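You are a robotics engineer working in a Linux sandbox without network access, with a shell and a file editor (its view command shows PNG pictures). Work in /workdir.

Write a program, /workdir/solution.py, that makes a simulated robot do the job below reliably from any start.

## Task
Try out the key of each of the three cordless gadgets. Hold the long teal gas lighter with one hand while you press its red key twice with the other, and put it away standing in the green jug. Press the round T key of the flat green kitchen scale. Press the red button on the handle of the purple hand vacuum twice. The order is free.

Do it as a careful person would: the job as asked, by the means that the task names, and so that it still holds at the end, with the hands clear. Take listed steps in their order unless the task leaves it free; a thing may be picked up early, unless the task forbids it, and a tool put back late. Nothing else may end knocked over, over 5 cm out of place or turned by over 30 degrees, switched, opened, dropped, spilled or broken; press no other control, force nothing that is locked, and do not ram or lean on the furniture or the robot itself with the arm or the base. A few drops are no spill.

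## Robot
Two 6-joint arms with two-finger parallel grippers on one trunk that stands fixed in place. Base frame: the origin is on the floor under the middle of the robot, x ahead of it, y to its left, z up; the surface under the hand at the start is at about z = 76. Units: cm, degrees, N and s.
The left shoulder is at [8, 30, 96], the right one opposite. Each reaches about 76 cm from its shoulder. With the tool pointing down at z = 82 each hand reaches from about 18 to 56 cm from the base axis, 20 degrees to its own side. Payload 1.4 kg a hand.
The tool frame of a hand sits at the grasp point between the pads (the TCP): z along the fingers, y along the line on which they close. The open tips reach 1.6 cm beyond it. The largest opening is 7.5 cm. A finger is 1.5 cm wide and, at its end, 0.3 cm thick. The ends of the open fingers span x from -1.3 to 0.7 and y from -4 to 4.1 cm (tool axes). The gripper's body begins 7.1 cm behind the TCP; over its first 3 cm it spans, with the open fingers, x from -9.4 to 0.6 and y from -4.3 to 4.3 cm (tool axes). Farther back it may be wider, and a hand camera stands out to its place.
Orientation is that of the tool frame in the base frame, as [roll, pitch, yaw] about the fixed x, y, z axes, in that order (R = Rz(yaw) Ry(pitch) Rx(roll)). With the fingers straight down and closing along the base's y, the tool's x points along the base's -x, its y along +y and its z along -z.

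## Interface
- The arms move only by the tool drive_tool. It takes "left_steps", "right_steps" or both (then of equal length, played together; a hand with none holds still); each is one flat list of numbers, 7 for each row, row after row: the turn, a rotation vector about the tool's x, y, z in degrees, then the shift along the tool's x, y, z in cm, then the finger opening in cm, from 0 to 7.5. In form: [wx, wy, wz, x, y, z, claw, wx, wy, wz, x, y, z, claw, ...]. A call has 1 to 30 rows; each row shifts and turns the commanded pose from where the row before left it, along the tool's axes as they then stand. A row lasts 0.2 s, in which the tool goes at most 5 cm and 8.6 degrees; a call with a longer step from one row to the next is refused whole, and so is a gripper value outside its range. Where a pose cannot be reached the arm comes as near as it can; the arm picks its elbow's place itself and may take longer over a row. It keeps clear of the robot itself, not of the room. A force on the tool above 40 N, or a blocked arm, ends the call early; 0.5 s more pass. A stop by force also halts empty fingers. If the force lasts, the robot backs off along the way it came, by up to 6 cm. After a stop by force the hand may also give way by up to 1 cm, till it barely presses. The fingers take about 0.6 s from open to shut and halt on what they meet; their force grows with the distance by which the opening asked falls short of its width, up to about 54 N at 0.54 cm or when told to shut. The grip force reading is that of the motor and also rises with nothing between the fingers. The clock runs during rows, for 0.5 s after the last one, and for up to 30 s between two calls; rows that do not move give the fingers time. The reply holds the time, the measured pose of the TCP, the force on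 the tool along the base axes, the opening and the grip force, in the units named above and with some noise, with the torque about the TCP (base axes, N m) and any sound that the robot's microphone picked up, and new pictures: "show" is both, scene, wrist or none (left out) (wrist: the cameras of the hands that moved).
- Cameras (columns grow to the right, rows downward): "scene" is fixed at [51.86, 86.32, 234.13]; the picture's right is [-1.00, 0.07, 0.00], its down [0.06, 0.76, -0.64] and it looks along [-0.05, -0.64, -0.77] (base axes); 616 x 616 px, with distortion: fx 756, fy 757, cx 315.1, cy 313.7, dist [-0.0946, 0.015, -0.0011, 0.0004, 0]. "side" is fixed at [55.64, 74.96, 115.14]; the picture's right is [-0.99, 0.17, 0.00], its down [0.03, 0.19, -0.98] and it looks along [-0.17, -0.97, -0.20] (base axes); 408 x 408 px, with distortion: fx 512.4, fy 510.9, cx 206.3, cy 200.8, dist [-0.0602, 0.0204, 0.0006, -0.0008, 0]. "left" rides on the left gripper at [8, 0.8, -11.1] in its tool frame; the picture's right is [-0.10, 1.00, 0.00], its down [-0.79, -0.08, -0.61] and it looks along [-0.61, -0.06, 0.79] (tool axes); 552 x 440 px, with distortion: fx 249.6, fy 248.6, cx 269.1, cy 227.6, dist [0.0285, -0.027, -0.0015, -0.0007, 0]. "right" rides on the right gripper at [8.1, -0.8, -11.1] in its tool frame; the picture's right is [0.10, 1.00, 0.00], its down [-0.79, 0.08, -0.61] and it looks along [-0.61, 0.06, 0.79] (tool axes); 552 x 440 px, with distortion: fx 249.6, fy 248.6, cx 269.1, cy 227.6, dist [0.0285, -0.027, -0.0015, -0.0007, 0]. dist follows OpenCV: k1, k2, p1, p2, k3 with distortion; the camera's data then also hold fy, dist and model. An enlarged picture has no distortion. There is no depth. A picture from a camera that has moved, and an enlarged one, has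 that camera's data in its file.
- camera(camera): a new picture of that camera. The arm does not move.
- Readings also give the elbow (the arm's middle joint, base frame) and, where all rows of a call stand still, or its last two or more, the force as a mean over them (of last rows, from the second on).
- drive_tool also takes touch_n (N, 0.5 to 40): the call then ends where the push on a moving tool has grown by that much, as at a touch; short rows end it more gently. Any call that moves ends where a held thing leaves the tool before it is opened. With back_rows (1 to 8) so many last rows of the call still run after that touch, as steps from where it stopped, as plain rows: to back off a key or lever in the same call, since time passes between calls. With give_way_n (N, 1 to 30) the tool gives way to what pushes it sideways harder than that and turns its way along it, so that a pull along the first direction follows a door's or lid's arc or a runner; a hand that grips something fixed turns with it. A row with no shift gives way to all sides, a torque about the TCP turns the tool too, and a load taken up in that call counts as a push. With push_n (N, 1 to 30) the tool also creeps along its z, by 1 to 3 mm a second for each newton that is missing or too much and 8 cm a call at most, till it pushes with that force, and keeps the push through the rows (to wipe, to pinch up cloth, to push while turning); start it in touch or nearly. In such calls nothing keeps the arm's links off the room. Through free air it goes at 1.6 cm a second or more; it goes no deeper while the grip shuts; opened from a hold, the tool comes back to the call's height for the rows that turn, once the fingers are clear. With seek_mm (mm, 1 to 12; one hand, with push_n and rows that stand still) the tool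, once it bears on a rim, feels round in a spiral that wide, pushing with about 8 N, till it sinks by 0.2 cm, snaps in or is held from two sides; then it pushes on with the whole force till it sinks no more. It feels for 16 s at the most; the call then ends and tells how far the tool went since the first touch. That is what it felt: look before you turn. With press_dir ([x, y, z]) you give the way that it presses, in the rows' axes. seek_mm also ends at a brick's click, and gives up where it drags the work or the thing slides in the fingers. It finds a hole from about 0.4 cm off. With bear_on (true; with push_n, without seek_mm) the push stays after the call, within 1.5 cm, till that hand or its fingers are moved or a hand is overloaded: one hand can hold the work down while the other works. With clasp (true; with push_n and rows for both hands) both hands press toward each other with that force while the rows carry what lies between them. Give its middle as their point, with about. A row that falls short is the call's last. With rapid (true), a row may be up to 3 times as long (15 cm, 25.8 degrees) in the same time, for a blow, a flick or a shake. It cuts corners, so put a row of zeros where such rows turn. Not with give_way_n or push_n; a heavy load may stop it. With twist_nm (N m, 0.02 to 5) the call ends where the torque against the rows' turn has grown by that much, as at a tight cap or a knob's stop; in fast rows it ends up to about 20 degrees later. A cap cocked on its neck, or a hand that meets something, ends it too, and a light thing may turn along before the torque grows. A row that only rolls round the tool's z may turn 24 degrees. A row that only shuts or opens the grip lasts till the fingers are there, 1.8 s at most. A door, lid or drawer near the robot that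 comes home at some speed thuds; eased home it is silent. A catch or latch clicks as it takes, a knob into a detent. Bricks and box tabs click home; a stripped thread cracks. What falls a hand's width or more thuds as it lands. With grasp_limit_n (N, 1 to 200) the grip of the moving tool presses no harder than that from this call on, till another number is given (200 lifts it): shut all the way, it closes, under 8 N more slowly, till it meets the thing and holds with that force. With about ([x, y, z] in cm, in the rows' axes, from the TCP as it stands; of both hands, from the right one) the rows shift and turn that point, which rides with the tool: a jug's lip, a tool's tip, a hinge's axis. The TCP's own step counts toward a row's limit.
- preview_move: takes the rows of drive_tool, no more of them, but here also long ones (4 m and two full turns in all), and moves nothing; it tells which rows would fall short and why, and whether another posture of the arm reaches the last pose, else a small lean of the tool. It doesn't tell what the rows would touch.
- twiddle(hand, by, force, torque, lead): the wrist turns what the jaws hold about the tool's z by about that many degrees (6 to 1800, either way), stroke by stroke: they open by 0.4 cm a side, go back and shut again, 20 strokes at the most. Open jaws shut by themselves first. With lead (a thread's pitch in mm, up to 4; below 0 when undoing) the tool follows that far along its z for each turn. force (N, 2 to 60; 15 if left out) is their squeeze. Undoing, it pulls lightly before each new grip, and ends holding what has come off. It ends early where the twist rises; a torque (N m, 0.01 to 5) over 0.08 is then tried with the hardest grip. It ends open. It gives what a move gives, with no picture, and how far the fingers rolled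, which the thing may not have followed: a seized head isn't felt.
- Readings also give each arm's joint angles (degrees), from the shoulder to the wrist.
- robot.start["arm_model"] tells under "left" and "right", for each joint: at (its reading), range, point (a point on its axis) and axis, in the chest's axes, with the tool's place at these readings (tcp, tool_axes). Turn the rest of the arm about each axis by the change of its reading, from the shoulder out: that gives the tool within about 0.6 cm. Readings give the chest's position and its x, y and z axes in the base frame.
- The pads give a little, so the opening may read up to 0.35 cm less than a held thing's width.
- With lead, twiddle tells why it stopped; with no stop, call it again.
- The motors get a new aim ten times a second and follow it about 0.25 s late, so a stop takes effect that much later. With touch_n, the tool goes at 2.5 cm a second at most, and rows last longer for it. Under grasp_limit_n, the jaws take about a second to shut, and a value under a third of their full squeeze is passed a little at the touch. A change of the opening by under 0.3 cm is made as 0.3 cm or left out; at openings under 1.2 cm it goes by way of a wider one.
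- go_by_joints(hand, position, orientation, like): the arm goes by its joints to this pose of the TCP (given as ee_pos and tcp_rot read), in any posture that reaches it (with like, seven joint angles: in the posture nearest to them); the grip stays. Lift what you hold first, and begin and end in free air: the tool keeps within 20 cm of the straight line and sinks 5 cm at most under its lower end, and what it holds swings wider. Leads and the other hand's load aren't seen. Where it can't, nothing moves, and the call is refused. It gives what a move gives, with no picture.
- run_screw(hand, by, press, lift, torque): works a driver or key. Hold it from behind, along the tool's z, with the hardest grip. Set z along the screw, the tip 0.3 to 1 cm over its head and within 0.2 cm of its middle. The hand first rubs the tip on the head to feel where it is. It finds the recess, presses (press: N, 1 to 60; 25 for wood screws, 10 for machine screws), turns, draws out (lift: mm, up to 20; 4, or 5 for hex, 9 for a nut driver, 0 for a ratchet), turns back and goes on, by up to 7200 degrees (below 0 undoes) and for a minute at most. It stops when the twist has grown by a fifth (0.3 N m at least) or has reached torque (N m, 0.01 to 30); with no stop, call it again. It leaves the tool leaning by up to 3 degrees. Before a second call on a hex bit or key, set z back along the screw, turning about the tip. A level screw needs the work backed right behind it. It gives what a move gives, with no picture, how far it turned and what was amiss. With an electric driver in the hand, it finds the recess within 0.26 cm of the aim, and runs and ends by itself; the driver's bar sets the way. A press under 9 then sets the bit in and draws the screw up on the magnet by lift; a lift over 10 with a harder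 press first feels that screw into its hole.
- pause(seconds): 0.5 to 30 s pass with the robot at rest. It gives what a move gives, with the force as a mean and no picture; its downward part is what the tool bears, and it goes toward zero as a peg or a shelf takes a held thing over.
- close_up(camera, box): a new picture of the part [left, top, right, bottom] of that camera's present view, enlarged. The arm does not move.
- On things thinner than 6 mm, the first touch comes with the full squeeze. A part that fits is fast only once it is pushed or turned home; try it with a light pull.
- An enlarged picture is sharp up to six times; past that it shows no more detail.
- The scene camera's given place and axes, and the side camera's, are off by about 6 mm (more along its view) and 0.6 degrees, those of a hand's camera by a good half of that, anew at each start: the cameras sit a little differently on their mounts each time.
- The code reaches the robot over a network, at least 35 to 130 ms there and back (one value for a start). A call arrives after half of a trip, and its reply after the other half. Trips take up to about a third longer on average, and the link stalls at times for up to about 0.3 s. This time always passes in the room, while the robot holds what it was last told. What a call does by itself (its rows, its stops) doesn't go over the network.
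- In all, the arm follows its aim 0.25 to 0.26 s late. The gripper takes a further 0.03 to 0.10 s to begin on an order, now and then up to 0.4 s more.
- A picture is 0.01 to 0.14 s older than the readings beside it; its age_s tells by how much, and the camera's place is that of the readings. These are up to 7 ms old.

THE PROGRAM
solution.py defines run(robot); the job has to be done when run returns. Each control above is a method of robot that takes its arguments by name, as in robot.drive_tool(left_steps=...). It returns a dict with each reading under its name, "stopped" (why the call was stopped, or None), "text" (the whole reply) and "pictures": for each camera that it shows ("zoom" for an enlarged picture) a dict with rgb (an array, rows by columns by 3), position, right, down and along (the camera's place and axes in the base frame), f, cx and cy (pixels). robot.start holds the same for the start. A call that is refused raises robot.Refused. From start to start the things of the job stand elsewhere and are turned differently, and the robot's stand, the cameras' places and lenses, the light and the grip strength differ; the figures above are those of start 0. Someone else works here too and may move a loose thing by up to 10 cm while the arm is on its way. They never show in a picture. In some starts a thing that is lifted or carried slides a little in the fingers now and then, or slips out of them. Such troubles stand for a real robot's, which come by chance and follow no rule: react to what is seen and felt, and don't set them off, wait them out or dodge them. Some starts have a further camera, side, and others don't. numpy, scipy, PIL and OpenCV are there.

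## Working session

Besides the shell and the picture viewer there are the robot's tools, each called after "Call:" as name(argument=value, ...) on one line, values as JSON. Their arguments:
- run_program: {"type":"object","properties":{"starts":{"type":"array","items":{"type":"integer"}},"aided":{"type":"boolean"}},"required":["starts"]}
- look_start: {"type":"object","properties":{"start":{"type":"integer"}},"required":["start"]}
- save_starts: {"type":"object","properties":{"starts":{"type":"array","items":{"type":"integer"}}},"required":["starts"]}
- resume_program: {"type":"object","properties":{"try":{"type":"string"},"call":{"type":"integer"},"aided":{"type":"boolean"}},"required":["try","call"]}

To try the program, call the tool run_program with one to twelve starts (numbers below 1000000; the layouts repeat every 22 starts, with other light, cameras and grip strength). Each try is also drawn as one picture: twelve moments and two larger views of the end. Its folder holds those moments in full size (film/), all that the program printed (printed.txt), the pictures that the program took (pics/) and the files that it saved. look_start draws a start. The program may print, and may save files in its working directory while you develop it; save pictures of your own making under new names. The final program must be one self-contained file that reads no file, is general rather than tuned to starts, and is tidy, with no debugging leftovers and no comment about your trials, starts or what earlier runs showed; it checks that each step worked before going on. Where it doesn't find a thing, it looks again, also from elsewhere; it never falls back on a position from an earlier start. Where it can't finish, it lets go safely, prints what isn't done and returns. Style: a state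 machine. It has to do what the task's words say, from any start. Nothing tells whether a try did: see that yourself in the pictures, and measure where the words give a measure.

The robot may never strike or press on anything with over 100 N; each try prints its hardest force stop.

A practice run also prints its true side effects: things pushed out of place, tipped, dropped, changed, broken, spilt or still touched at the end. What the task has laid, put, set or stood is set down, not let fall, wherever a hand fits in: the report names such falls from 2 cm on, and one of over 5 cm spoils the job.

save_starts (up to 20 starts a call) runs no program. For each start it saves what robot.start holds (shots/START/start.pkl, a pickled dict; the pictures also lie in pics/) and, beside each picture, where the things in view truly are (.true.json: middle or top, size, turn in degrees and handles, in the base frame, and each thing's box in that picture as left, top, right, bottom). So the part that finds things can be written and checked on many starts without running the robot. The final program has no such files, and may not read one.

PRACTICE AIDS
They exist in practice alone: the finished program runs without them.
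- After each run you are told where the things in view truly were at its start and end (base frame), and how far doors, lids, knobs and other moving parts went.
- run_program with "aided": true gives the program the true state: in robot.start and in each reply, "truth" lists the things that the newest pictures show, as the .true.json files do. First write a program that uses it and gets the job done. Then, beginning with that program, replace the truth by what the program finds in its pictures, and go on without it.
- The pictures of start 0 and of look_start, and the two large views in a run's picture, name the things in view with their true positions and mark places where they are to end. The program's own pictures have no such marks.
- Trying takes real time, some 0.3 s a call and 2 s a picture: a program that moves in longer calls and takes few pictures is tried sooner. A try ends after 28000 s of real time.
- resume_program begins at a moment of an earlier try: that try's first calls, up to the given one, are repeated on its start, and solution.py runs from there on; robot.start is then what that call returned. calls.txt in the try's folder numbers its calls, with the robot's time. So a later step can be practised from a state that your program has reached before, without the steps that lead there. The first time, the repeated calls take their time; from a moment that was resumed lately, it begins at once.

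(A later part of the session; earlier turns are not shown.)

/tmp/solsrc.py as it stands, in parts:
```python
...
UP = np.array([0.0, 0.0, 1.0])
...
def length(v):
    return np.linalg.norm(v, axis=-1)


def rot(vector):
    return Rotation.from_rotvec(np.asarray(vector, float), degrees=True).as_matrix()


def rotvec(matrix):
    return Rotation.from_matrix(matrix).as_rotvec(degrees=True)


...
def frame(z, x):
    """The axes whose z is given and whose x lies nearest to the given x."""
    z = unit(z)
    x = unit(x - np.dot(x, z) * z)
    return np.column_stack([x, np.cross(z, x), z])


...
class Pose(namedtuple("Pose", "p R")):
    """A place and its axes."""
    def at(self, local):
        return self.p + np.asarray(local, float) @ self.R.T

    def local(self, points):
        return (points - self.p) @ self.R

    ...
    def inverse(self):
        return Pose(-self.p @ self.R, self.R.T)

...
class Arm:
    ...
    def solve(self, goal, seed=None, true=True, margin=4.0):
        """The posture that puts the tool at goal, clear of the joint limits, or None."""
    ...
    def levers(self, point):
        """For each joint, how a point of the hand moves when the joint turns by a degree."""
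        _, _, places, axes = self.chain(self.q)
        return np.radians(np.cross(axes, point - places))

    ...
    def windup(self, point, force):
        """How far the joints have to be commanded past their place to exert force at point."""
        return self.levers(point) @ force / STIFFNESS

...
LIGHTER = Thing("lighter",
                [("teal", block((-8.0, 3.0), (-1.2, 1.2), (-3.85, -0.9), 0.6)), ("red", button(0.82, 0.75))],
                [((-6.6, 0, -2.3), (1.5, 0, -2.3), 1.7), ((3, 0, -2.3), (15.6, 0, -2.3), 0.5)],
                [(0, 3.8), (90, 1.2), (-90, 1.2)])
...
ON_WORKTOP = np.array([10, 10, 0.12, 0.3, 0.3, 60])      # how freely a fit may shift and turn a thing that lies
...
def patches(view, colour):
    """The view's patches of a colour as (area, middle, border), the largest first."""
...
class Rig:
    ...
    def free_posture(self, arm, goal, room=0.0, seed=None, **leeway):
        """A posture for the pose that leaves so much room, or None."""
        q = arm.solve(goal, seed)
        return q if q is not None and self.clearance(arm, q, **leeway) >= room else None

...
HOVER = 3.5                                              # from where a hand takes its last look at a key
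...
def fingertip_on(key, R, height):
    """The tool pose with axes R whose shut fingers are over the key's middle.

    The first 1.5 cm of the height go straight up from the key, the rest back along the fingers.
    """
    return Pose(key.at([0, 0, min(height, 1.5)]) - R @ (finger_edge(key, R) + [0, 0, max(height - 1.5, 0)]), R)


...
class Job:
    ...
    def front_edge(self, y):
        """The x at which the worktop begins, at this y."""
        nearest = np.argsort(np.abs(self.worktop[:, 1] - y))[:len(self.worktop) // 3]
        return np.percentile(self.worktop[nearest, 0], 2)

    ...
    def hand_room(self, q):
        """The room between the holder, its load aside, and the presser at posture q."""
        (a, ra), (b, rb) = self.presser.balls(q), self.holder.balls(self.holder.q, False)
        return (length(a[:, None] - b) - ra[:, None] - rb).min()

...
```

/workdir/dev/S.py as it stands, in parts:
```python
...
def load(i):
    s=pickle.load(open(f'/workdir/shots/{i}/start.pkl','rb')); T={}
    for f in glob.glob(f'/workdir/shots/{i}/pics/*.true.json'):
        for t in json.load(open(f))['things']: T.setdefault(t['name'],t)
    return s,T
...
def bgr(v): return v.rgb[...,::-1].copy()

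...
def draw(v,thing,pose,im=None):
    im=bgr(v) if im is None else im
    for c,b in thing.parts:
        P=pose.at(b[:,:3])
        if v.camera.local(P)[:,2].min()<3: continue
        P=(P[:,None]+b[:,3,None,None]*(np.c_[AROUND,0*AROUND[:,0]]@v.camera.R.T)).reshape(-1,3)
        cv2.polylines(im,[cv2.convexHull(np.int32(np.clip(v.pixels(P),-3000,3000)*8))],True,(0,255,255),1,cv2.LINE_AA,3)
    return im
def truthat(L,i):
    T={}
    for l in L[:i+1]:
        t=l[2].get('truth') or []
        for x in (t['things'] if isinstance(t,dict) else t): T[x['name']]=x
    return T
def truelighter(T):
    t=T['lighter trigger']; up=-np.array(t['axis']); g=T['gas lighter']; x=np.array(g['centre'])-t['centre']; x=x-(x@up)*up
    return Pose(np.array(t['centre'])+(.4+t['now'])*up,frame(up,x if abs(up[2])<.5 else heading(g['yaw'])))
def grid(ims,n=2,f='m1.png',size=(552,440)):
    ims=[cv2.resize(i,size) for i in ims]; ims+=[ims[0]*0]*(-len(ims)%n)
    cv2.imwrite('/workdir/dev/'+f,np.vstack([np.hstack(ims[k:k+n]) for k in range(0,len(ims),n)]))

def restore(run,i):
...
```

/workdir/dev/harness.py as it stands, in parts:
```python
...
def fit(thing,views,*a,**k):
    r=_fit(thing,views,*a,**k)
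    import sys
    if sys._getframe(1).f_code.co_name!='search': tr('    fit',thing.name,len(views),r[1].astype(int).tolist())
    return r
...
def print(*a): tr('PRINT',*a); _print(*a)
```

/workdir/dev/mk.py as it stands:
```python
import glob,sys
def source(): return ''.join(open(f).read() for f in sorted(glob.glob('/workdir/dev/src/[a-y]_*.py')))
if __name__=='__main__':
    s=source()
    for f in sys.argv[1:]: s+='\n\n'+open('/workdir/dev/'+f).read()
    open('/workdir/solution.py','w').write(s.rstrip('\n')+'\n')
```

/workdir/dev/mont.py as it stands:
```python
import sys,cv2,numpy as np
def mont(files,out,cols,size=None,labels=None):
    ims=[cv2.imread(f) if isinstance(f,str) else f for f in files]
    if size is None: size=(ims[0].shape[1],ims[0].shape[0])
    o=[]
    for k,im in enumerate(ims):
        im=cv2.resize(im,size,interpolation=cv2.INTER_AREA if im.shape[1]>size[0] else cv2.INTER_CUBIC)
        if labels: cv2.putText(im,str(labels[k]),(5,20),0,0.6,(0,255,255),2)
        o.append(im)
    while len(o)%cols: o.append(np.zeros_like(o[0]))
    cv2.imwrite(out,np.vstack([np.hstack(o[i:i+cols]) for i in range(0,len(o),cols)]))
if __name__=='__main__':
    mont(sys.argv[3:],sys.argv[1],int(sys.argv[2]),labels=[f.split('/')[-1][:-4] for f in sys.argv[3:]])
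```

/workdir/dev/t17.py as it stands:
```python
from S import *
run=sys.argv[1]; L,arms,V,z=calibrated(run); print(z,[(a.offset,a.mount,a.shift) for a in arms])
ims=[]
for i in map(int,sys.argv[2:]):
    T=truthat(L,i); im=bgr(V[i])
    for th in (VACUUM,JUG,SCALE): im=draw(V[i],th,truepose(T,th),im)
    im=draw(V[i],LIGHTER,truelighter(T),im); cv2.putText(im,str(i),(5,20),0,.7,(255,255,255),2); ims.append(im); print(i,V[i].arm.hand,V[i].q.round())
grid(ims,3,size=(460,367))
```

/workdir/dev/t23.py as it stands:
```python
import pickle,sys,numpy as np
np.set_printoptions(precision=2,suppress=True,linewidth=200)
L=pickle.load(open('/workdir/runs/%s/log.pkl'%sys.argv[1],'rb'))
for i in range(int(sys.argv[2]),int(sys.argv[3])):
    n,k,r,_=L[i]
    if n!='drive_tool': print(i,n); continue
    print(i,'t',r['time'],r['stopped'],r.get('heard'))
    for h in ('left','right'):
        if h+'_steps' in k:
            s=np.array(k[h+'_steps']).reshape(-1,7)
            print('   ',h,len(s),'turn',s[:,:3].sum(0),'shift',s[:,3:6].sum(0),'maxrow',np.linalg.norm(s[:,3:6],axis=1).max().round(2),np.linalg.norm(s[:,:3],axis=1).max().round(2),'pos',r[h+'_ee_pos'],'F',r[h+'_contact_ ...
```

```bash
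cd /workdir/dev; export OMP_NUM_THREADS=1 OPENBLAS_NUM_THREADS=1; python3 t23.py 016_start2 247 249;  python3 t23.py 016_start2 260 262; python3 t23.py 016_start3 106 108; python3 t23.py 016_start3 119 121;  python3 t23.py 011_start17 146 152; sed -n '/== try_lighter/,$p' ../runs/016_start20/trace.txt | grep -E "off|push" | head -12| cut -c1-150; sed -n '/== pick_up/,$p' ../runs/016_start2/trace.txt | head -12 | cut -c1-150; python3 t17.py 016_start2 78 148 && echo ok
```

```text
247 t 401.9 None None
    left 21 turn [-7.81 -0.35 -2.18] shift [0.58 5.98 2.71] maxrow 0.88 1.35 pos [48.64, -14.99, 85.86] F [0.6, 0.7, 6.8]
    right 21 turn [-2.57  5.84 -1.81] shift [ 2.59  1.42 -1.68] maxrow 0.53 1.03 pos [48.97, -17.2, 82.67] F [-2.6, 0.2, -7.2]
248 t 403.8 None click
    left 7 turn [-4.63  0.41 -1.19] shift [0.52 2.92 1.08] maxrow 0.8 1.2 pos [48.63, -14.9, 85.61] F [-1.3, 0.9, 11.4]
    right 7 turn [-1.34  3.34 -1.14] shift [ 1.54  0.76 -0.91] maxrow 0.49 0.94 pos [48.96, -17.16, 82.73] F [0.7, 0.1, -10.8]
260 t 421.9 None None
    left 21 turn [-8.07 -0.3  -2.4 ] shift [0.68 6.12 2.59] maxrow 0.88 1.33 pos [48.54, -14.82, 85.63] F [2.5, -0.8, 8.3]
    right 21 turn [-2.49  5.9  -1.82] shift [ 2.63  1.38 -1.66] maxrow 0.53 1.04 pos [48.93, -17.22, 82.5] F [-1.0, -0.8, -6.3]
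261 t 423.8 None click
    left 7 turn [-4.7   0.36 -1.34] shift [0.54 2.95 1.03] maxrow 0.8 1.23 pos [48.5, -14.75, 85.38] F [-2.8, 1.8, 11.2]
    right 7 turn [-1.32  3.38 -1.14] shift [ 1.56  0.75 -0.9 ] maxrow 0.48 0.95 pos [48.9, -17.17, 82.58] F [-1.4, 0.2, -9.8]
106 t 195.0 None None
    left 27 turn [-10.94   0.01  -1.95] shift [0.97 8.14 2.37] maxrow 0.88 1.34 pos [53.8, -14.89, 83.97] F [-5.6, 3.7, 8.3]
    right 27 turn [-2.13  6.43 -2.05] shift [ 3.25  1.04 -2.02] maxrow 0.47 0.85 pos [54.15, -18.71, 83.39] F [0.3, -0.2, -6.1]
107 t 197.9 stopped in row 9 (left hand): the arm was blocked; the commanded pose is now the measured one click
    left 9 turn [-6.32  0.71 -0.96] shift [0.68 3.97 0.98] maxrow 0.8 1.23 pos [53.96, -15.23, 84.45] F [-0.2, -0.8, 0.4]
    right 9 turn [-1.15  3.67 -1.25] shift [ 1.91  0.58 -1.11] maxrow 0.44 0.78 pos [53.98, -19.14, 82.66] F [-0.8, 0.1, -0.6]
119 t 216.2 None None
    left 27 turn [-10.73   0.95  -2.36] shift [1.17 8.1  2.23] maxrow 0.88 1.33 pos [53.32, -15.11, 83.45] F [-9.7, 5.5, 8.3]
    right 27 turn [-2.27  6.32 -1.96] shift [ 3.15  1.09 -2.08] maxrow 0.47 0.84 pos [53.96, -18.87, 83.0] F [2.3, -1.1, -7.3]
120 t 219.0 stopped in row 9 (left hand): the arm was blocked; the commanded pose is now the measured one click
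    left 9 turn [-6.34  0.63 -1.24] shift [0.61 3.99 0.97] maxrow 0.8 1.25 pos [53.44, -15.44, 84.1] F [0.8, -1.5, -0.1]
    right 9 turn [-1.2   3.61 -1.2 ] shift [ 1.86  0.58 -1.13] maxrow 0.44 0.77 pos [53.89, -19.46, 82.3] F [-1.9, -0.8, -0.6]
146 t 218.1 None None
    left 3 turn [-1.47 -0.22  0.22] shift [ 0.09  0.64 -0.04] maxrow 0.32 0.75 pos [48.85, -14.17, 84.95] F [-5.0, 4.3, 2.6]
    right 3 turn [-0.2   1.79 -0.17] shift [ 0.71  0.13 -0.18] maxrow 0.37 0.9 pos [48.26, -17.65, 84.97] F [1.5, -1.4, -3.3]
147 t 219.3 None None
    left 3 turn [-1.62 -0.22  0.22] shift [ 0.1   0.71 -0.04] maxrow 0.36 0.83 pos [49.05, -14.09, 84.93] F [-7.2, 4.3, 3.9]
    right 3 turn [-0.22  1.97 -0.2 ] shift [ 0.79  0.14 -0.19] maxrow 0.41 1.0 pos [48.27, -17.59, 85.05] F [4.0, -1.9, -1.5]
148 t 220.4 None None
    left 3 turn [-1.79 -0.23  0.22] shift [ 0.12  0.78 -0.05] maxrow 0.39 0.91 pos [49.15, -14.08, 84.84] F [-3.8, 4.2, 4.7]
    right 3 turn [-0.23  2.16 -0.24] shift [ 0.87  0.14 -0.21] maxrow 0.45 1.1 pos [48.26, -17.54, 85.09] F [3.3, -1.8, -4.0]
149 t 221.6 None click
    left 3 turn [-1.97 -0.25  0.27] shift [ 0.13  0.86 -0.05] maxrow 0.44 1.0 pos [49.25, -14.15, 84.79] F [-4.1, 4.0, 4.9]
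    right 3 turn [-0.23  2.38 -0.28] shift [ 0.95  0.15 -0.22] maxrow 0.49 1.2 pos [48.26, -17.54, 85.1] F [4.0, -2.7, -5.9]
150 t 223.2 None None
    left 5 turn [-2.18 -0.22  0.23] shift [ 0.17  0.95 -0.05] maxrow 0.34 0.78 pos [49.31, -14.11, 84.72] F [-7.6, 5.6, 6.5]
    right 5 turn [-0.26  2.61 -0.33] shift [ 1.05  0.17 -0.23] maxrow 0.38 0.94 pos [48.24, -17.41, 85.14] F [5.9, -4.7, -4.5]
151 t 224.7 None None
    left 5 turn [-2.39 -0.25  0.32] shift [ 0.18  1.05 -0.05] maxrow 0.38 0.86 pos [49.41, -14.06, 84.7] F [-6.9, 3.4, 7.9]
    right 5 turn [-0.28  2.87 -0.39] shift [ 1.15  0.18 -0.25] maxrow 0.42 1.03 pos [48.21, -17.32, 85.22] F [8.2, -4.9, -6.1]
[148]     off [-0.03 -0.14  1.63] F [-7.0, 5.3, -1.0] clicks 3 now [-0.0, -0.0, -0.0]
[149]     off [-0.2  -0.11  1.14] F [-5.3, 3.0, 1.7] clicks 3 now [-0.0, -0.0, -0.0]
[149]    push
[150]     off [ 0.09  0.03 -0.74] F [-4.9, 3.1, 6.6] clicks 3 now [-0.0, -0.0, 0.12]
[153]     off [2.29 0.97 1.82] F [6.0, -4.7, -1.4] clicks 4 now [-0.0, -0.0, -0.0]
[154]     off [3.65 2.11 2.45] F [3.3, -2.7, -1.1] clicks 4 now [-0.0, -0.0, -0.0]
[155]     off [2.05 0.98 2.24] F [-6.1, 5.5, 0.0] clicks 4 now [-0.0, -0.0, -0.0]
[161]     off [0.35 0.12 1.02] F [-7.3, 5.5, 0.4] clicks 4 now [-0.0, -0.0, -0.0]
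[162]     off [ 0.18 -0.09  0.98] F [-4.7, 3.3, 1.1] clicks 4 now [-0.0, -0.0, -0.0]
[162]    push
[163]     off [ 0.01  0.09 -0.79] F [-0.2, 0.4, 6.6] clicks 4 now [-0.0, -0.0, 0.13]
[166]     off [2.55 1.07 1.41] F [6.9, -4.0, -1.1] clicks 5 now [-0.0, -0.0, -0.0]
[65] == pick_up t=108
[70]     fit jug 1 [[14, 14]]
[70]   at jug [ 48.99 -52.06  92.05] yaw -133 up [-0.  0.  1.] | err [0.19 0.22 0.05] true -133.0
[73]     fit lighter 1 [[24, 24], [24, 24]]
[73]   at lighter [ 50.89 -27.02  79.95] yaw 92 up [0. 0. 1.] | err [ 0.09 -0.02  0.15] true (92.0, 0)
[74]   grip Grip(lean=10, slant=10, side=-1, back=-1.5)
[78]     fit lighter 1 [[1, 12], [24, 24]]
[78]   at lighter [ 48.84 -34.81  79.88] yaw -104 up [-0. -0.  1.] | err [-1.96 -7.81  0.08] true (92.0, 0)
[78] PRINT pick_up: the lighter is not where it was
[78] == recover t=133
[80] == pick_up t=137
[84]     fit jug 1 [[14, 14]]
76.12626897471795 [(array([-0.53,  0.37, -0.22,  0.36, -1.4 , -5.84]), array([ 0.23,  0.16, -0.16, -0.31, -0.06, -0.05]), array([ 0.15, -0.28,  0.13])), (array([-0.17,  0.1 , -0.24,  0.17, -1.2 ,  1.63]), array([-0.02, -0.12, -0.7 ,  0.09,  0.15,  0.07]), array([ 0.02, -0.36,  0.12]))]
78 right [  9.  37.  92.  40.  82. -86.]
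148 right [ 13.  39.  90.  42.  93. -81.]
ok
```

View /workdir/dev/m1.png

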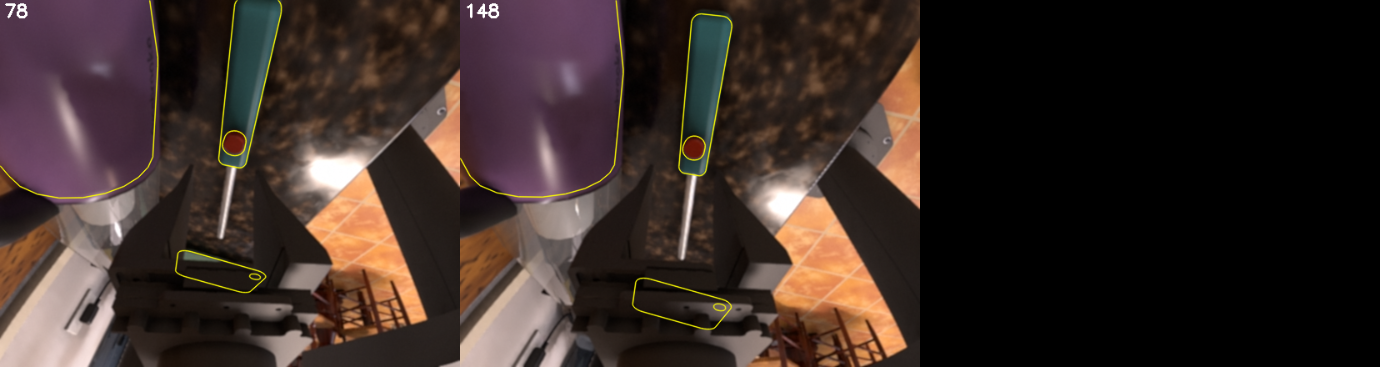

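```bash
cd /workdir/dev; cat t17.py; sed -n 60,100p S.py
```

```text
from S import *
run=sys.argv[1]; L,arms,V,z=calibrated(run); print(z,[(a.offset,a.mount,a.shift) for a in arms])
ims=[]
for i in map(int,sys.argv[2:]):
    T=truthat(L,i); im=bgr(V[i])
    for th in (VACUUM,JUG,SCALE): im=draw(V[i],th,truepose(T,th),im)
    im=draw(V[i],LIGHTER,truelighter(T),im); cv2.putText(im,str(i),(5,20),0,.7,(255,255,255),2); ims.append(im); print(i,V[i].arm.hand,V[i].q.round())
grid(ims,3,size=(460,367))
    for c,b in thing.parts:
        P=pose.at(b[:,:3])
        if v.camera.local(P)[:,2].min()<3: continue
        P=(P[:,None]+b[:,3,None,None]*(np.c_[AROUND,0*AROUND[:,0]]@v.camera.R.T)).reshape(-1,3)
        cv2.polylines(im,[cv2.convexHull(np.int32(np.clip(v.pixels(P),-3000,3000)*8))],True,(0,255,255),1,cv2.LINE_AA,3)
    return im
def truthat(L,i):
    T={}
    for l in L[:i+1]:
        t=l[2].get('truth') or []
        for x in (t['things'] if isinstance(t,dict) else t): T[x['name']]=x
    return T
def truelighter(T):
    t=T['lighter trigger']; up=-np.array(t['axis']); g=T['gas lighter']; x=np.array(g['centre'])-t['centre']; x=x-(x@up)*up
    return Pose(np.array(t['centre'])+(.4+t['now'])*up,frame(up,x if abs(up[2])<.5 else heading(g['yaw'])))
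def grid(ims,n=2,f='m1.png',size=(552,440)):
    ims=[cv2.resize(i,size) for i in ims]; ims+=[ims[0]*0]*(-len(ims)%n)
    cv2.imwrite('/workdir/dev/'+f,np.vstack([np.hstack(ims[k:k+n]) for k in range(0,len(ims),n)]))

def restore(run,i):
    "a Job in the state that the run had at or before call i, and its log"
    L=getlog(run); SN=pickle.load(open(f'/workdir/runs/{run}/snap.pkl','rb')); s=SN[max(k for k in SN if k<=i)]
    j=Job(Replay(L)); r=j.rig; r.counter=s['counter']; r.obstacles=s['obstacles']; j.worktop=s['worktop']; j.poses={k:Pose(*v) for k,v in s['poses'].items()}; j.held=s['held'] and Pose(*s['held'])
    for a,d in zip(r.arms,s['arms']): a.__dict__.update(d)
    V=viewsof(L,r.arms)
    for a,d in zip(r.arms,s['arms']): a.__dict__.update(d)
    return j,L,V
```

```bash
cd /workdir/dev; export OMP_NUM_THREADS=1 OPENBLAS_NUM_THREADS=1; cat > t24.py <<'E'
from S import *
j,L,V=restore('016_start2',78); v=V[78]; T=truthat(L,78); p=truelighter(T)
print([(int(a),m.round()) for a,m,b in patches(v,'teal')][:8])
print(v.camera.local(p.at(LIGHTER.parts[0][1][:,:3])))
im=bgr(v)
for a,m,b in patches(v,'teal'): cv2.polylines(im,[b],True,(0,0,255),1)
for sl in ((3,),(3,1.2),(3,1.2,.5)):
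    q,a=fit(LIGHTER,[v],p,ON_WORKTOP*[1,1,1,1,1,.1],sl); print(q.p-p.p,rotvec(q.R@p.R.T),a.tolist())
grid([draw(v,LIGHTER,q,im)],1,size=(828,660))
E
python3 t24.py && echo ok
```

```text
[(6965, array([300.,  89.])), (249, array([276., 190.])), (59, array([295., 186.]))]
[[  1.43 -10.56  11.87]
 [  1.1   -9.31  10.69]
 [  2.6  -10.31  11.81]
 [  2.27  -9.06  10.63]
 [  0.42  -3.99  19.08]
 [  0.09  -2.75  17.89]
 [  1.59  -3.75  19.02]
 [  1.27  -2.5   17.83]]
[ 0.04 -0.24 -0.01] [-0.02 -0.    0.31] [[1.0, 12.0], [24.0, 24.0]]
[ 0.04 -0.14 -0.03] [-0.02 -0.    0.28] [[1.0, 12.0], [24.0, 24.0]]
[ 0.04 -0.09 -0.1 ] [-0.02  0.    0.32] [[1.0, 12.0], [24.0, 24.0]]
ok
```

View /workdir/dev/m1.png

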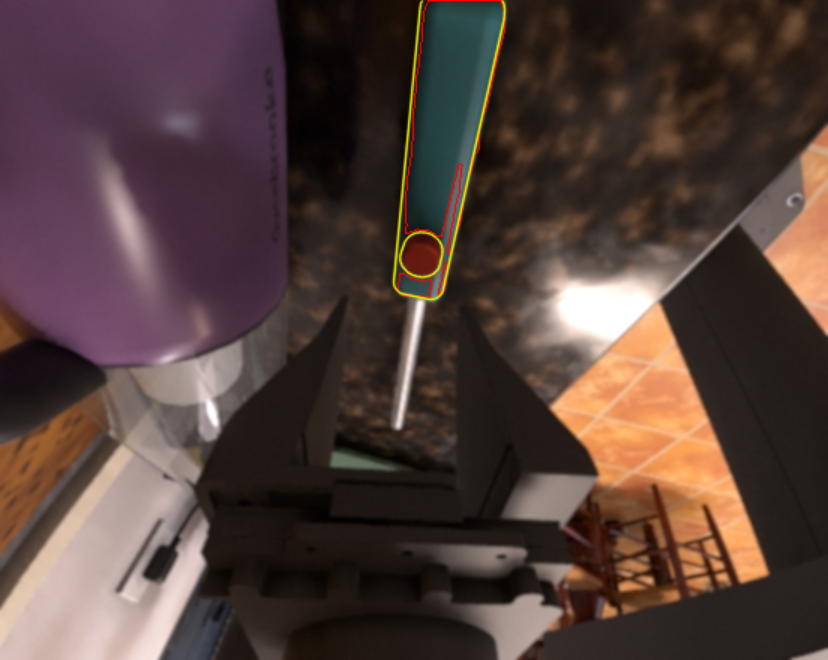

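```bash
cd /workdir/dev; python3 - <<'E'
import pickle,numpy as np
L=pickle.load(open('/workdir/runs/016_start0/log.pkl','rb'))
k=L[103][1]; s={h:np.array(v).reshape(-1,7) for h,v in k.items()}
rows={h:np.r_[v[:,:6].sum(0)/4,0].round(2).tolist() for h,v in s.items()}
open('/workdir/solution.py','w').write('''
def run(robot):
    rows=%r
    for i in range(9):
        r=robot.drive_tool(**{h:v*2+[0]*7 for h,v in rows.items()})
        print(i,r['stopped'],r.get('heard'),r['left_ee_pos'],r['left_contact_force'],r['right_ee_pos'],r['right_contact_force'],[t['now'] for t in (r['truth']['things'] if isinstance(r['truth'],dict) else r['truth']) if t['name']=='lighter trigger'])
        if r['stopped']: break
'''%rows)
print(rows)
E
```

```text
{'left_steps': [-1.52, 0.22, -0.64, 0.22, 0.98, 0.04, 0.0], 'right_steps': [-0.47, 0.84, -0.28, 0.4, 0.25, -0.29, 0.0]}
```

Call:
resume_program(try="016_start0", call=102, aided=true)

```text
start 0: the program ran to its end; ended at 184 s after 2 calls; force stops 0; side effects: lighter is still touched; picture: runs/017_start0/film.png
truly, at the start (base frame, cm): gas lighter middle [51.7, -24.2, 77.5], turned 107.0 degrees; lighter trigger middle [52.9, -28.0, 79.4], slid to -0.0 (shut 0.0, open 0.4); jug middle [62.3, -54.8, 84.0], turned 72.0 degrees; kitchen scale tare button middle [47.5, 1.9, 77.4], slid to -0.0 (shut 0.0, open 0.2); hand vacuum power button middle [66.3, -25.6, 91.2], slid to -0.0 (shut 0.0, open 0.2); capsule lid middle [59.0, 38.3, 100.1], turned to -0.0 degrees (shut 0.0, open 100.0); coffee machine middle [65.7, 37.7, 87.6], turned -95.0 degrees; hand vacuum middle [67.0, -17.6, 83.6], turned -95.0 degrees; coffee key middle [68.1, 33.9, 96.5], slid to -0.0 (shut 0.0, open 0.4); kitchen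 scale middle [54.0, 5.3, 76.6], turned -95.0 degrees; water tank middle [75.7, 36.7, 86.7], turned -95.0 degrees; coffee machine cord middle [76.4, 27.6, 77.4]; toaster cancel button middle [63.1, 61.1, 79.8], slid to -0.0 (shut 0.0, open 0.2); coffee machine plug middle [81.0, 22.7, 86.0], turned -98.0 degrees; toaster browning dial middle [69.0, 60.1, 79.8], turned to 100.0 degrees (shut 0.0, open 250.0); sixth sideboard door middle [46.5, -17.4, 46.5], turned to 0.0 degrees (shut 0.0, open 95.0)
truly, at the end (base frame, cm): gas lighter middle [53.5, -12.0, 80.0], turned 87.0 degrees; lighter trigger middle [53.0, -15.5, 82.6], slid to -0.0 (shut 0.0, open 0.4); jug middle [62.3, -54.8, 84.0], turned 72.0 degrees; kitchen scale tare button middle [47.5, 1.9, 77.4], slid to -0.0 (shut 0.0, open 0.2); hand vacuum power button middle [66.3, -25.6, 91.2], slid to -0.0 (shut 0.0, open 0.2); hand vacuum middle [67.0, -17.6, 83.6], turned -95.0 degrees; kitchen scale middle [54.0, 5.3, 76.6], turned -95.0 degrees; sixth sideboard door middle [46.5, -17.4, 46.5], turned to 0.0 degrees (shut 0.0, open 95.0)
truly, parts that move: lighter trigger slides from 0 (shut) to 4 (open) mm: -0 at the start, -0 to 1.3 on the way, -0 at the end; kitchen scale tare button slides from 0 (shut) to 2 (open) mm: -0 at the start, -0 to 2 on the way, -0 at the end; hand vacuum power button slides from 0 (shut) to 2 (open) mm: -0 at the start, -0 to 2 on the way, -0 at the end; capsule lid turns from 0 (shut) to 100 (open) degrees: -0 at the start, -0 to -0 on the way, -0 at the end; coffee key slides from 0 (shut) to 4 (open) mm: -0 at the start, -0 to -0 on the way, -0 at the end; toaster cancel button slides from 0 (shut) to 2 (open) mm: -0 at the start, -0 to -0 on the way, -0 at the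 end; toaster browning dial turns from 0 (shut) to 250 (open) degrees: 100 at the start, 100 to 100 on the way, 100 at the end; sixth sideboard door turns from 0 (shut) to 95 (open) degrees: 0 at the start, 0 to 0 on the way, 0 at the end
0 None None [52.68, -13.71, 83.5] [-1.7, 1.9, 10.0] [52.93, -17.22, 84.18] [-0.7, -1.4, -7.5] [0.13]
1 stopped in row 3 (left hand): the arm was blocked; the commanded pose is now the measured one None [52.71, -13.86, 84.24] [0.6, -0.5, -0.6] [52.8, -17.75, 83.61] [-0.5, -1.1, -1.2] [-0.0]
```

```bash
cd /workdir/dev; export OMP_NUM_THREADS=1 OPENBLAS_NUM_THREADS=1; cat > t25.py <<'E'
from S import *
j,L,V=restore(sys.argv[1],int(sys.argv[2])); rig,H,P=j.rig,j.holder,j.presser
print(H.low,H.high)
def give(a,q,key):
    a0=a.q; a.q=q; J=a.levers(key.p); w=a.windup(key.p,key.R[:,2]); a.q=a0
    return length(w@J)
P.asked_gap=0
for y in (-15,-5):
  for roll in (10,35,50,65,80,90):
    for yaw in (70,90,110):
      for inward,h in ((7,8.5),):
        place=np.array([j.front_edge(y)+inward,y,rig.counter+h]); li=Pose(place,rot([0,0,yaw])@rot([-roll,0,0]))
        q=rig.free_posture(H,li@j.held.inverse(),1.0,ignore=['arm'])
        if q is None: print(y,roll,yaw,'-'); continue
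        H.q=q; out=[]
        for lean,around,side in itertools.product((35,40,45,50,60),(0,25,-25,50,-50),(1,-1)):
            poke=rot([0,0,around])@frame(rot([0,lean,0])@-UP,np.array([0.,side,0.]))
            over,on=(fingertip_on(li,li.R@poke,hh) for hh in (HOVER+2,0))
            p=rig.free_posture(P,over,.3); low=None if p is None else P.solve(on,p,margin=8)
            if low is not None and j.hand_room(low)>=1: out.append((round(give(P,low,li),2),lean,around,side,round(j.hand_room(low),1),low.round().tolist()))
        print(y,roll,yaw,'holder %.2f'%give(H,q,li),q.round(),len(out),[tuple(map(lambda v: v if isinstance(v,list) else float(v),o)) for o in sorted(out)[:1]])
E
python3 t25.py 016_start0 90
```

```text
[-148.  -88.   31.  -88.    2. -118.] [173. 118. 175.  88. 178. 118.]
-15 10 70 -
-15 10 90 holder 0.50 [ 5. 39. 91. 33. 74. 93.] 6 [(1.09, 60.0, 25.0, 1.0, 2.2, [33.0, 58.0, 78.0, -17.0, 64.0, 66.0])]
-15 10 110 -
-15 35 70 holder 0.49 [ 12.  24. 127. -15.  93. 113.] 3 [(0.71, 60.0, 25.0, 1.0, 2.2, [30.0, 65.0, 74.0, -33.0, 47.0, 46.0])]
-15 35 90 holder 0.38 [  5.  29. 118.  -9.  76.  93.] 5 [(0.78, 60.0, 0.0, 1.0, 2.2, [32.0, 61.0, 67.0, -7.0, 53.0, 31.0])]
-15 35 110 holder 0.32 [  2.  36. 103.   5.  64.  72.] 6 [(0.82, 50.0, 50.0, -1.0, 1.8, [57.0, 72.0, 69.0, -35.0, 134.0, -102.0])]
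-15 50 70 holder 0.42 [ 14.  26. 137. -40. 100. 109.] 3 [(0.55, 60.0, 0.0, 1.0, 2.2, [30.0, 68.0, 53.0, -0.0, 37.0, 9.0])]
-15 50 90 holder 0.31 [  6.  29. 130. -37.  78.  92.] 4 [(0.63, 50.0, -25.0, 1.0, 1.7, [37.0, 66.0, 41.0, 29.0, 66.0, -1.0])]
-15 50 110 holder 0.25 [  1.  35. 116. -22.  59.  74.] 5 [(0.79, 50.0, -25.0, 1.0, 1.7, [40.0, 59.0, 57.0, 17.0, 83.0, 16.0])]
-15 65 70 holder 0.38 [ 16.  35. 143. -69. 106. 103.] 2 [(0.49, 50.0, -25.0, 1.0, 1.7, [36.0, 63.0, 51.0, 19.0, 55.0, -23.0])]
-15 65 90 holder 0.31 [  6.  37. 137. -66.  79.  91.] 3 [(0.61, 50.0, -25.0, 1.0, 1.7, [39.0, 55.0, 68.0, 3.0, 74.0, -6.0])]
-15 65 110 holder 0.24 [ -0.  40. 125. -52.  55.  78.] 3 [(0.74, 50.0, -25.0, 1.0, 1.7, [44.0, 54.0, 70.0, 1.0, 94.0, 8.0])]
-15 80 70 -
-15 80 90 -
-15 80 110 holder 0.28 [ -1.  50. 127. -82.  53.  84.] 2 [(0.73, 50.0, -25.0, 1.0, 1.7, [47.0, 53.0, 80.0, -16.0, 104.0, -3.0])]
-15 90 70 -
-15 90 90 -
-15 90 110 -
-5 10 70 -
-5 10 90 holder 0.60 [ 17.  44.  82.  34.  77. 106.] 6 [(0.73, 60.0, 0.0, 1.0, 2.2, [20.0, 65.0, 55.0, 23.0, 37.0, 32.0])]
-5 10 110 holder 0.53 [16. 55. 62. 49. 72. 84.] 8 [(0.86, 60.0, 0.0, 1.0, 2.2, [23.0, 51.0, 86.0, -9.0, 53.0, 53.0])]
-5 35 70 -
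-5 35 90 holder 0.49 [ 20.  33. 111.  -8.  85. 104.] 3 [(0.62, 60.0, 0.0, 1.0, 2.2, [22.0, 52.0, 83.0, -10.0, 44.0, 24.0])]
-5 35 110 holder 0.39 [15. 40. 98.  3. 70. 84.] 7 [(0.68, 50.0, -25.0, 1.0, 1.7, [28.0, 53.0, 66.0, 23.0, 65.0, 15.0])]
-5 50 70 -
-5 50 90 holder 0.41 [ 21.  34. 122. -34.  90. 101.] 4 [(0.52, 50.0, -25.0, 1.0, 1.7, [28.0, 51.0, 69.0, 19.0, 60.0, -8.0])]
-5 50 110 holder 0.30 [ 15.  38. 112. -25.  69.  85.] 4 [(0.63, 50.0, -25.0, 1.0, 1.7, [31.0, 45.0, 81.0, 6.0, 76.0, 10.0])]
-5 65 70 holder 0.47 [ 31.  38. 131. -57. 120. 110.] 5 [(0.43, 60.0, 0.0, 1.0, 2.2, [20.0, 56.0, 84.0, -25.0, 29.0, -1.0])]
-5 65 90 holder 0.37 [ 22.  40. 129. -61.  93.  97.] 6 [(0.5, 45.0, -50.0, 1.0, 1.6, [35.0, 51.0, 65.0, 27.0, 81.0, -30.0])]
-5 65 110 holder 0.28 [ 15.  43. 120. -53.  68.  86.] 6 [(0.57, 45.0, -50.0, 1.0, 1.6, [38.0, 52.0, 63.0, 28.0, 95.0, -11.0])]
-5 80 70 -
-5 80 90 -
-5 80 110 holder 0.31 [ 14.  52. 122. -80.  68.  87.] 5 [(0.58, 45.0, -50.0, 1.0, 1.6, [42.0, 47.0, 79.0, 8.0, 107.0, -17.0])]
-5 90 70 -
-5 90 90 -
-5 90 110 -
```

```bash
cd /workdir/dev; python3 - <<'E'
import pickle,numpy as np
L=pickle.load(open('/workdir/runs/016_start0/log.pkl','rb'))
t=L[102][2]['truth']; t=t['things'] if isinstance(t,dict) else t
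print([x for x in t if x['name']=='lighter trigger'])
k=L[103][1]; s={h:np.array(v).reshape(-1,7) for h,v in k.items()}
l=s['left_steps'][:,:6].sum(0); r=s['right_steps'][:,:6].sum(0)
d=(l[3:]/np.linalg.norm(l[3:])).round(3).tolist()
open('/workdir/solution.py','w').write('''
def show(i,r):
    t=r['truth']['things'] if isinstance(r['truth'],dict) else r['truth']
    ex=[l for l in r['text'].split('\\n') if l and not l.startswith(('time','left_','right_','chest','left joints','right joints'))]
    print(i,r['time'],r['stopped'],r.get('heard'),r['left_ee_pos'],r['left_contact_force'],r['right_ee_pos'],r['right_contact_force'],[x['now'] for x in t if x['name']=='lighter trigger'],[x['tilt'] for x in t if x['name']=='gas lighter'],ex)
def run(robot):
    for i in range(4):
        r=robot.drive_tool(right_steps=%r*4+[0]*7); show('R',r)
        r=robot.drive_tool(left_steps=%r*4+[0]*7*14,push_n=8+3*i,press_dir=%r,bear_on=True); show('L',r)
        if r['stopped']: break
'''%(np.r_[r/5,0].round(2).tolist(),np.r_[l[:3]/5,0,0,0,0].round(2).tolist(),d))
E
cat ../solution.py
```

```text
[{'name': 'lighter trigger', 'centre': [53.2, -15.1, 82.9], 'moves': 'slides', 'axis': [0.16, -0.19, -0.97], 'now': 0.08, 'shut_open': [0.0, 0.4]}]

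def show(i,r):
    t=r['truth']['things'] if isinstance(r['truth'],dict) else r['truth']
    ex=[l for l in r['text'].split('\n') if l and not l.startswith(('time','left_','right_','chest','left joints','right joints'))]
    print(i,r['time'],r['stopped'],r.get('heard'),r['left_ee_pos'],r['left_contact_force'],r['right_ee_pos'],r['right_contact_force'],[x['now'] for x in t if x['name']=='lighter trigger'],[x['tilt'] for x in t if x['name']=='gas lighter'],ex)
def run(robot):
    for i in range(4):
        r=robot.drive_tool(right_steps=[-0.38, 0.67, -0.23, 0.32, 0.2, -0.23, 0.0]*4+[0]*7); show('R',r)
        r=robot.drive_tool(left_steps=[-1.21, 0.17, -0.51, 0.0, 0.0, 0.0, 0.0]*4+[0]*7*14,push_n=8+3*i,press_dir=[0.218, 0.975, 0.042],bear_on=True); show('L',r)
        if r['stopped']: break
```

Call:
resume_program(try="016_start0", call=102, aided=true)

```text
start 0: the program ran to its end; ended at 188 s after 2 calls; force stops 0; side effects: lighter is still touched; picture: runs/018_start0/film.png
truly, at the start (base frame, cm): gas lighter middle [51.7, -24.2, 77.5], turned 107.0 degrees; lighter trigger middle [52.9, -28.0, 79.4], slid to -0.0 (shut 0.0, open 0.4); jug middle [62.3, -54.8, 84.0], turned 72.0 degrees; kitchen scale tare button middle [47.5, 1.9, 77.4], slid to -0.0 (shut 0.0, open 0.2); hand vacuum power button middle [66.3, -25.6, 91.2], slid to -0.0 (shut 0.0, open 0.2); capsule lid middle [59.0, 38.3, 100.1], turned to -0.0 degrees (shut 0.0, open 100.0); coffee machine middle [65.7, 37.7, 87.6], turned -95.0 degrees; hand vacuum middle [67.0, -17.6, 83.6], turned -95.0 degrees; coffee key middle [68.1, 33.9, 96.5], slid to -0.0 (shut 0.0, open 0.4); kitchen scale middle [54.0, 5.3, 76.6], turned -95.0 degrees; water tank middle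 [75.7, 36.7, 86.7], turned -95.0 degrees; coffee machine cord middle [76.4, 27.6, 77.4]; toaster cancel button middle [63.1, 61.1, 79.8], slid to -0.0 (shut 0.0, open 0.2); coffee machine plug middle [81.0, 22.7, 86.0], turned -98.0 degrees; toaster browning dial middle [69.0, 60.1, 79.8], turned to 100.0 degrees (shut 0.0, open 250.0); sixth sideboard door middle [46.5, -17.4, 46.5], turned to 0.0 degrees (shut 0.0, open 95.0)
truly, at the end (base frame, cm): gas lighter middle [53.4, -11.9, 80.0], turned 87.0 degrees; lighter trigger middle [53.0, -15.4, 82.7], slid to -0.0 (shut 0.0, open 0.4); jug middle [62.3, -54.8, 84.0], turned 72.0 degrees; kitchen scale tare button middle [47.5, 1.9, 77.4], slid to -0.0 (shut 0.0, open 0.2); hand vacuum power button middle [66.3, -25.6, 91.2], slid to -0.0 (shut 0.0, open 0.2); hand vacuum middle [67.0, -17.6, 83.6], turned -95.0 degrees; kitchen scale middle [54.0, 5.3, 76.6], turned -95.0 degrees; sixth sideboard door middle [46.5, -17.4, 46.5], turned to 0.0 degrees (shut 0.0, open 95.0)
truly, parts that move: lighter trigger slides from 0 (shut) to 4 (open) mm: -0 at the start, -0 to 1 on the way, -0 at the end; kitchen scale tare button slides from 0 (shut) to 2 (open) mm: -0 at the start, -0 to 2 on the way, -0 at the end; hand vacuum power button slides from 0 (shut) to 2 (open) mm: -0 at the start, -0 to 2 on the way, -0 at the end; capsule lid turns from 0 (shut) to 100 (open) degrees: -0 at the start, -0 to -0 on the way, -0 at the end; coffee key slides from 0 (shut) to 4 (open) mm: -0 at the start, -0 to -0 on the way, -0 at the end; toaster cancel button slides from 0 (shut) to 2 (open) mm: -0 at the start, -0 to -0 on the way, -0 at the end; toaster browning dial turns from 0 (shut) to 250 (open) degrees: 100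 at the start, 100 to 100 on the way, 100 at the end; sixth sideboard door turns from 0 (shut) to 95 (open) degrees: 0 at the start, 0 to 0 on the way, 0 at the end
R 182.7 None None [52.72, -13.71, 83.66] [-1.7, 2.4, 7.9] [52.98, -17.21, 84.31] [0.0, -1.9, -8.0] [0.1] [14] []
L 187.5 stopped in row 18 (left hand): the arm was blocked; the commanded pose is now the measured one None [52.71, -13.79, 84.33] [1.2, -0.1, -0.1] [52.74, -17.68, 83.7] [-0.8, 0.5, -0.2] [-0.0] [15] ['stops so far: 1', 'stopped in row 18 (left hand): the arm was blocked; the commanded pose is now the measured one']
```

```bash
cd /workdir/dev; python3 - <<'E'
import pickle,glob,numpy as np
for d in sorted(glob.glob('/workdir/runs/01[0-6]*')):
    try: L=pickle.load(open(d+'/log.pkl','rb'))
    except: continue
    for i,(n,k,r,_) in enumerate(L):
        if r.get('stopped'):
            print(d[-12:],i,[len(v)//7 for a,v in k.items() if 'steps' in a],r['stopped'][:50],'dt %.1f'%(r['time']-L[i-1][2].get('time',0)))
E
```

```text
s/012_start0 162 [22] stopped in row 4 (right hand): the force on the to dt 223.6
s/013_start0 101 [4] stopped in row 4 (right hand): the held thing left dt 1.4
s/016_start0 103 [9, 9] stopped in row 9 (left hand): the arm was blocked; dt 2.9
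s/016_start0 118 [8, 8] stopped in row 8 (left hand): the arm was blocked; dt 2.8
s/016_start0 133 [8, 8] stopped in row 8 (left hand): the arm was blocked; dt 2.7
s/016_start0 148 [8, 8] stopped in row 8 (left hand): the arm was blocked; dt 2.8
s/016_start0 163 [8, 8] stopped in row 8 (left hand): the arm was blocked; dt 2.8
s/016_start0 176 [8, 8] stopped in row 8 (left hand): the arm was blocked; dt 2.8
s/016_start0 191 [8, 8] stopped in row 8 (left hand): the arm was blocked; dt 2.8
s/016_start0 206 [8, 8] stopped in row 8 (left hand): the arm was blocked; dt 2.8
s/016_start0 221 [8, 8] stopped in row 8 (left hand): the arm was blocked; dt 2.8
s/016_start0 236 [8, 8] stopped in row 8 (left hand): the arm was blocked; dt 2.7
/016_start20 151 [9, 9] stopped in row 9 (left hand): the arm was blocked; dt 2.9
/016_start20 164 [9, 9] stopped in row 9 (left hand): the arm was blocked; dt 2.9
s/016_start3 107 [9, 9] stopped in row 9 (left hand): the arm was blocked; dt 2.9
s/016_start3 120 [9, 9] stopped in row 9 (left hand): the arm was blocked; dt 2.8
```

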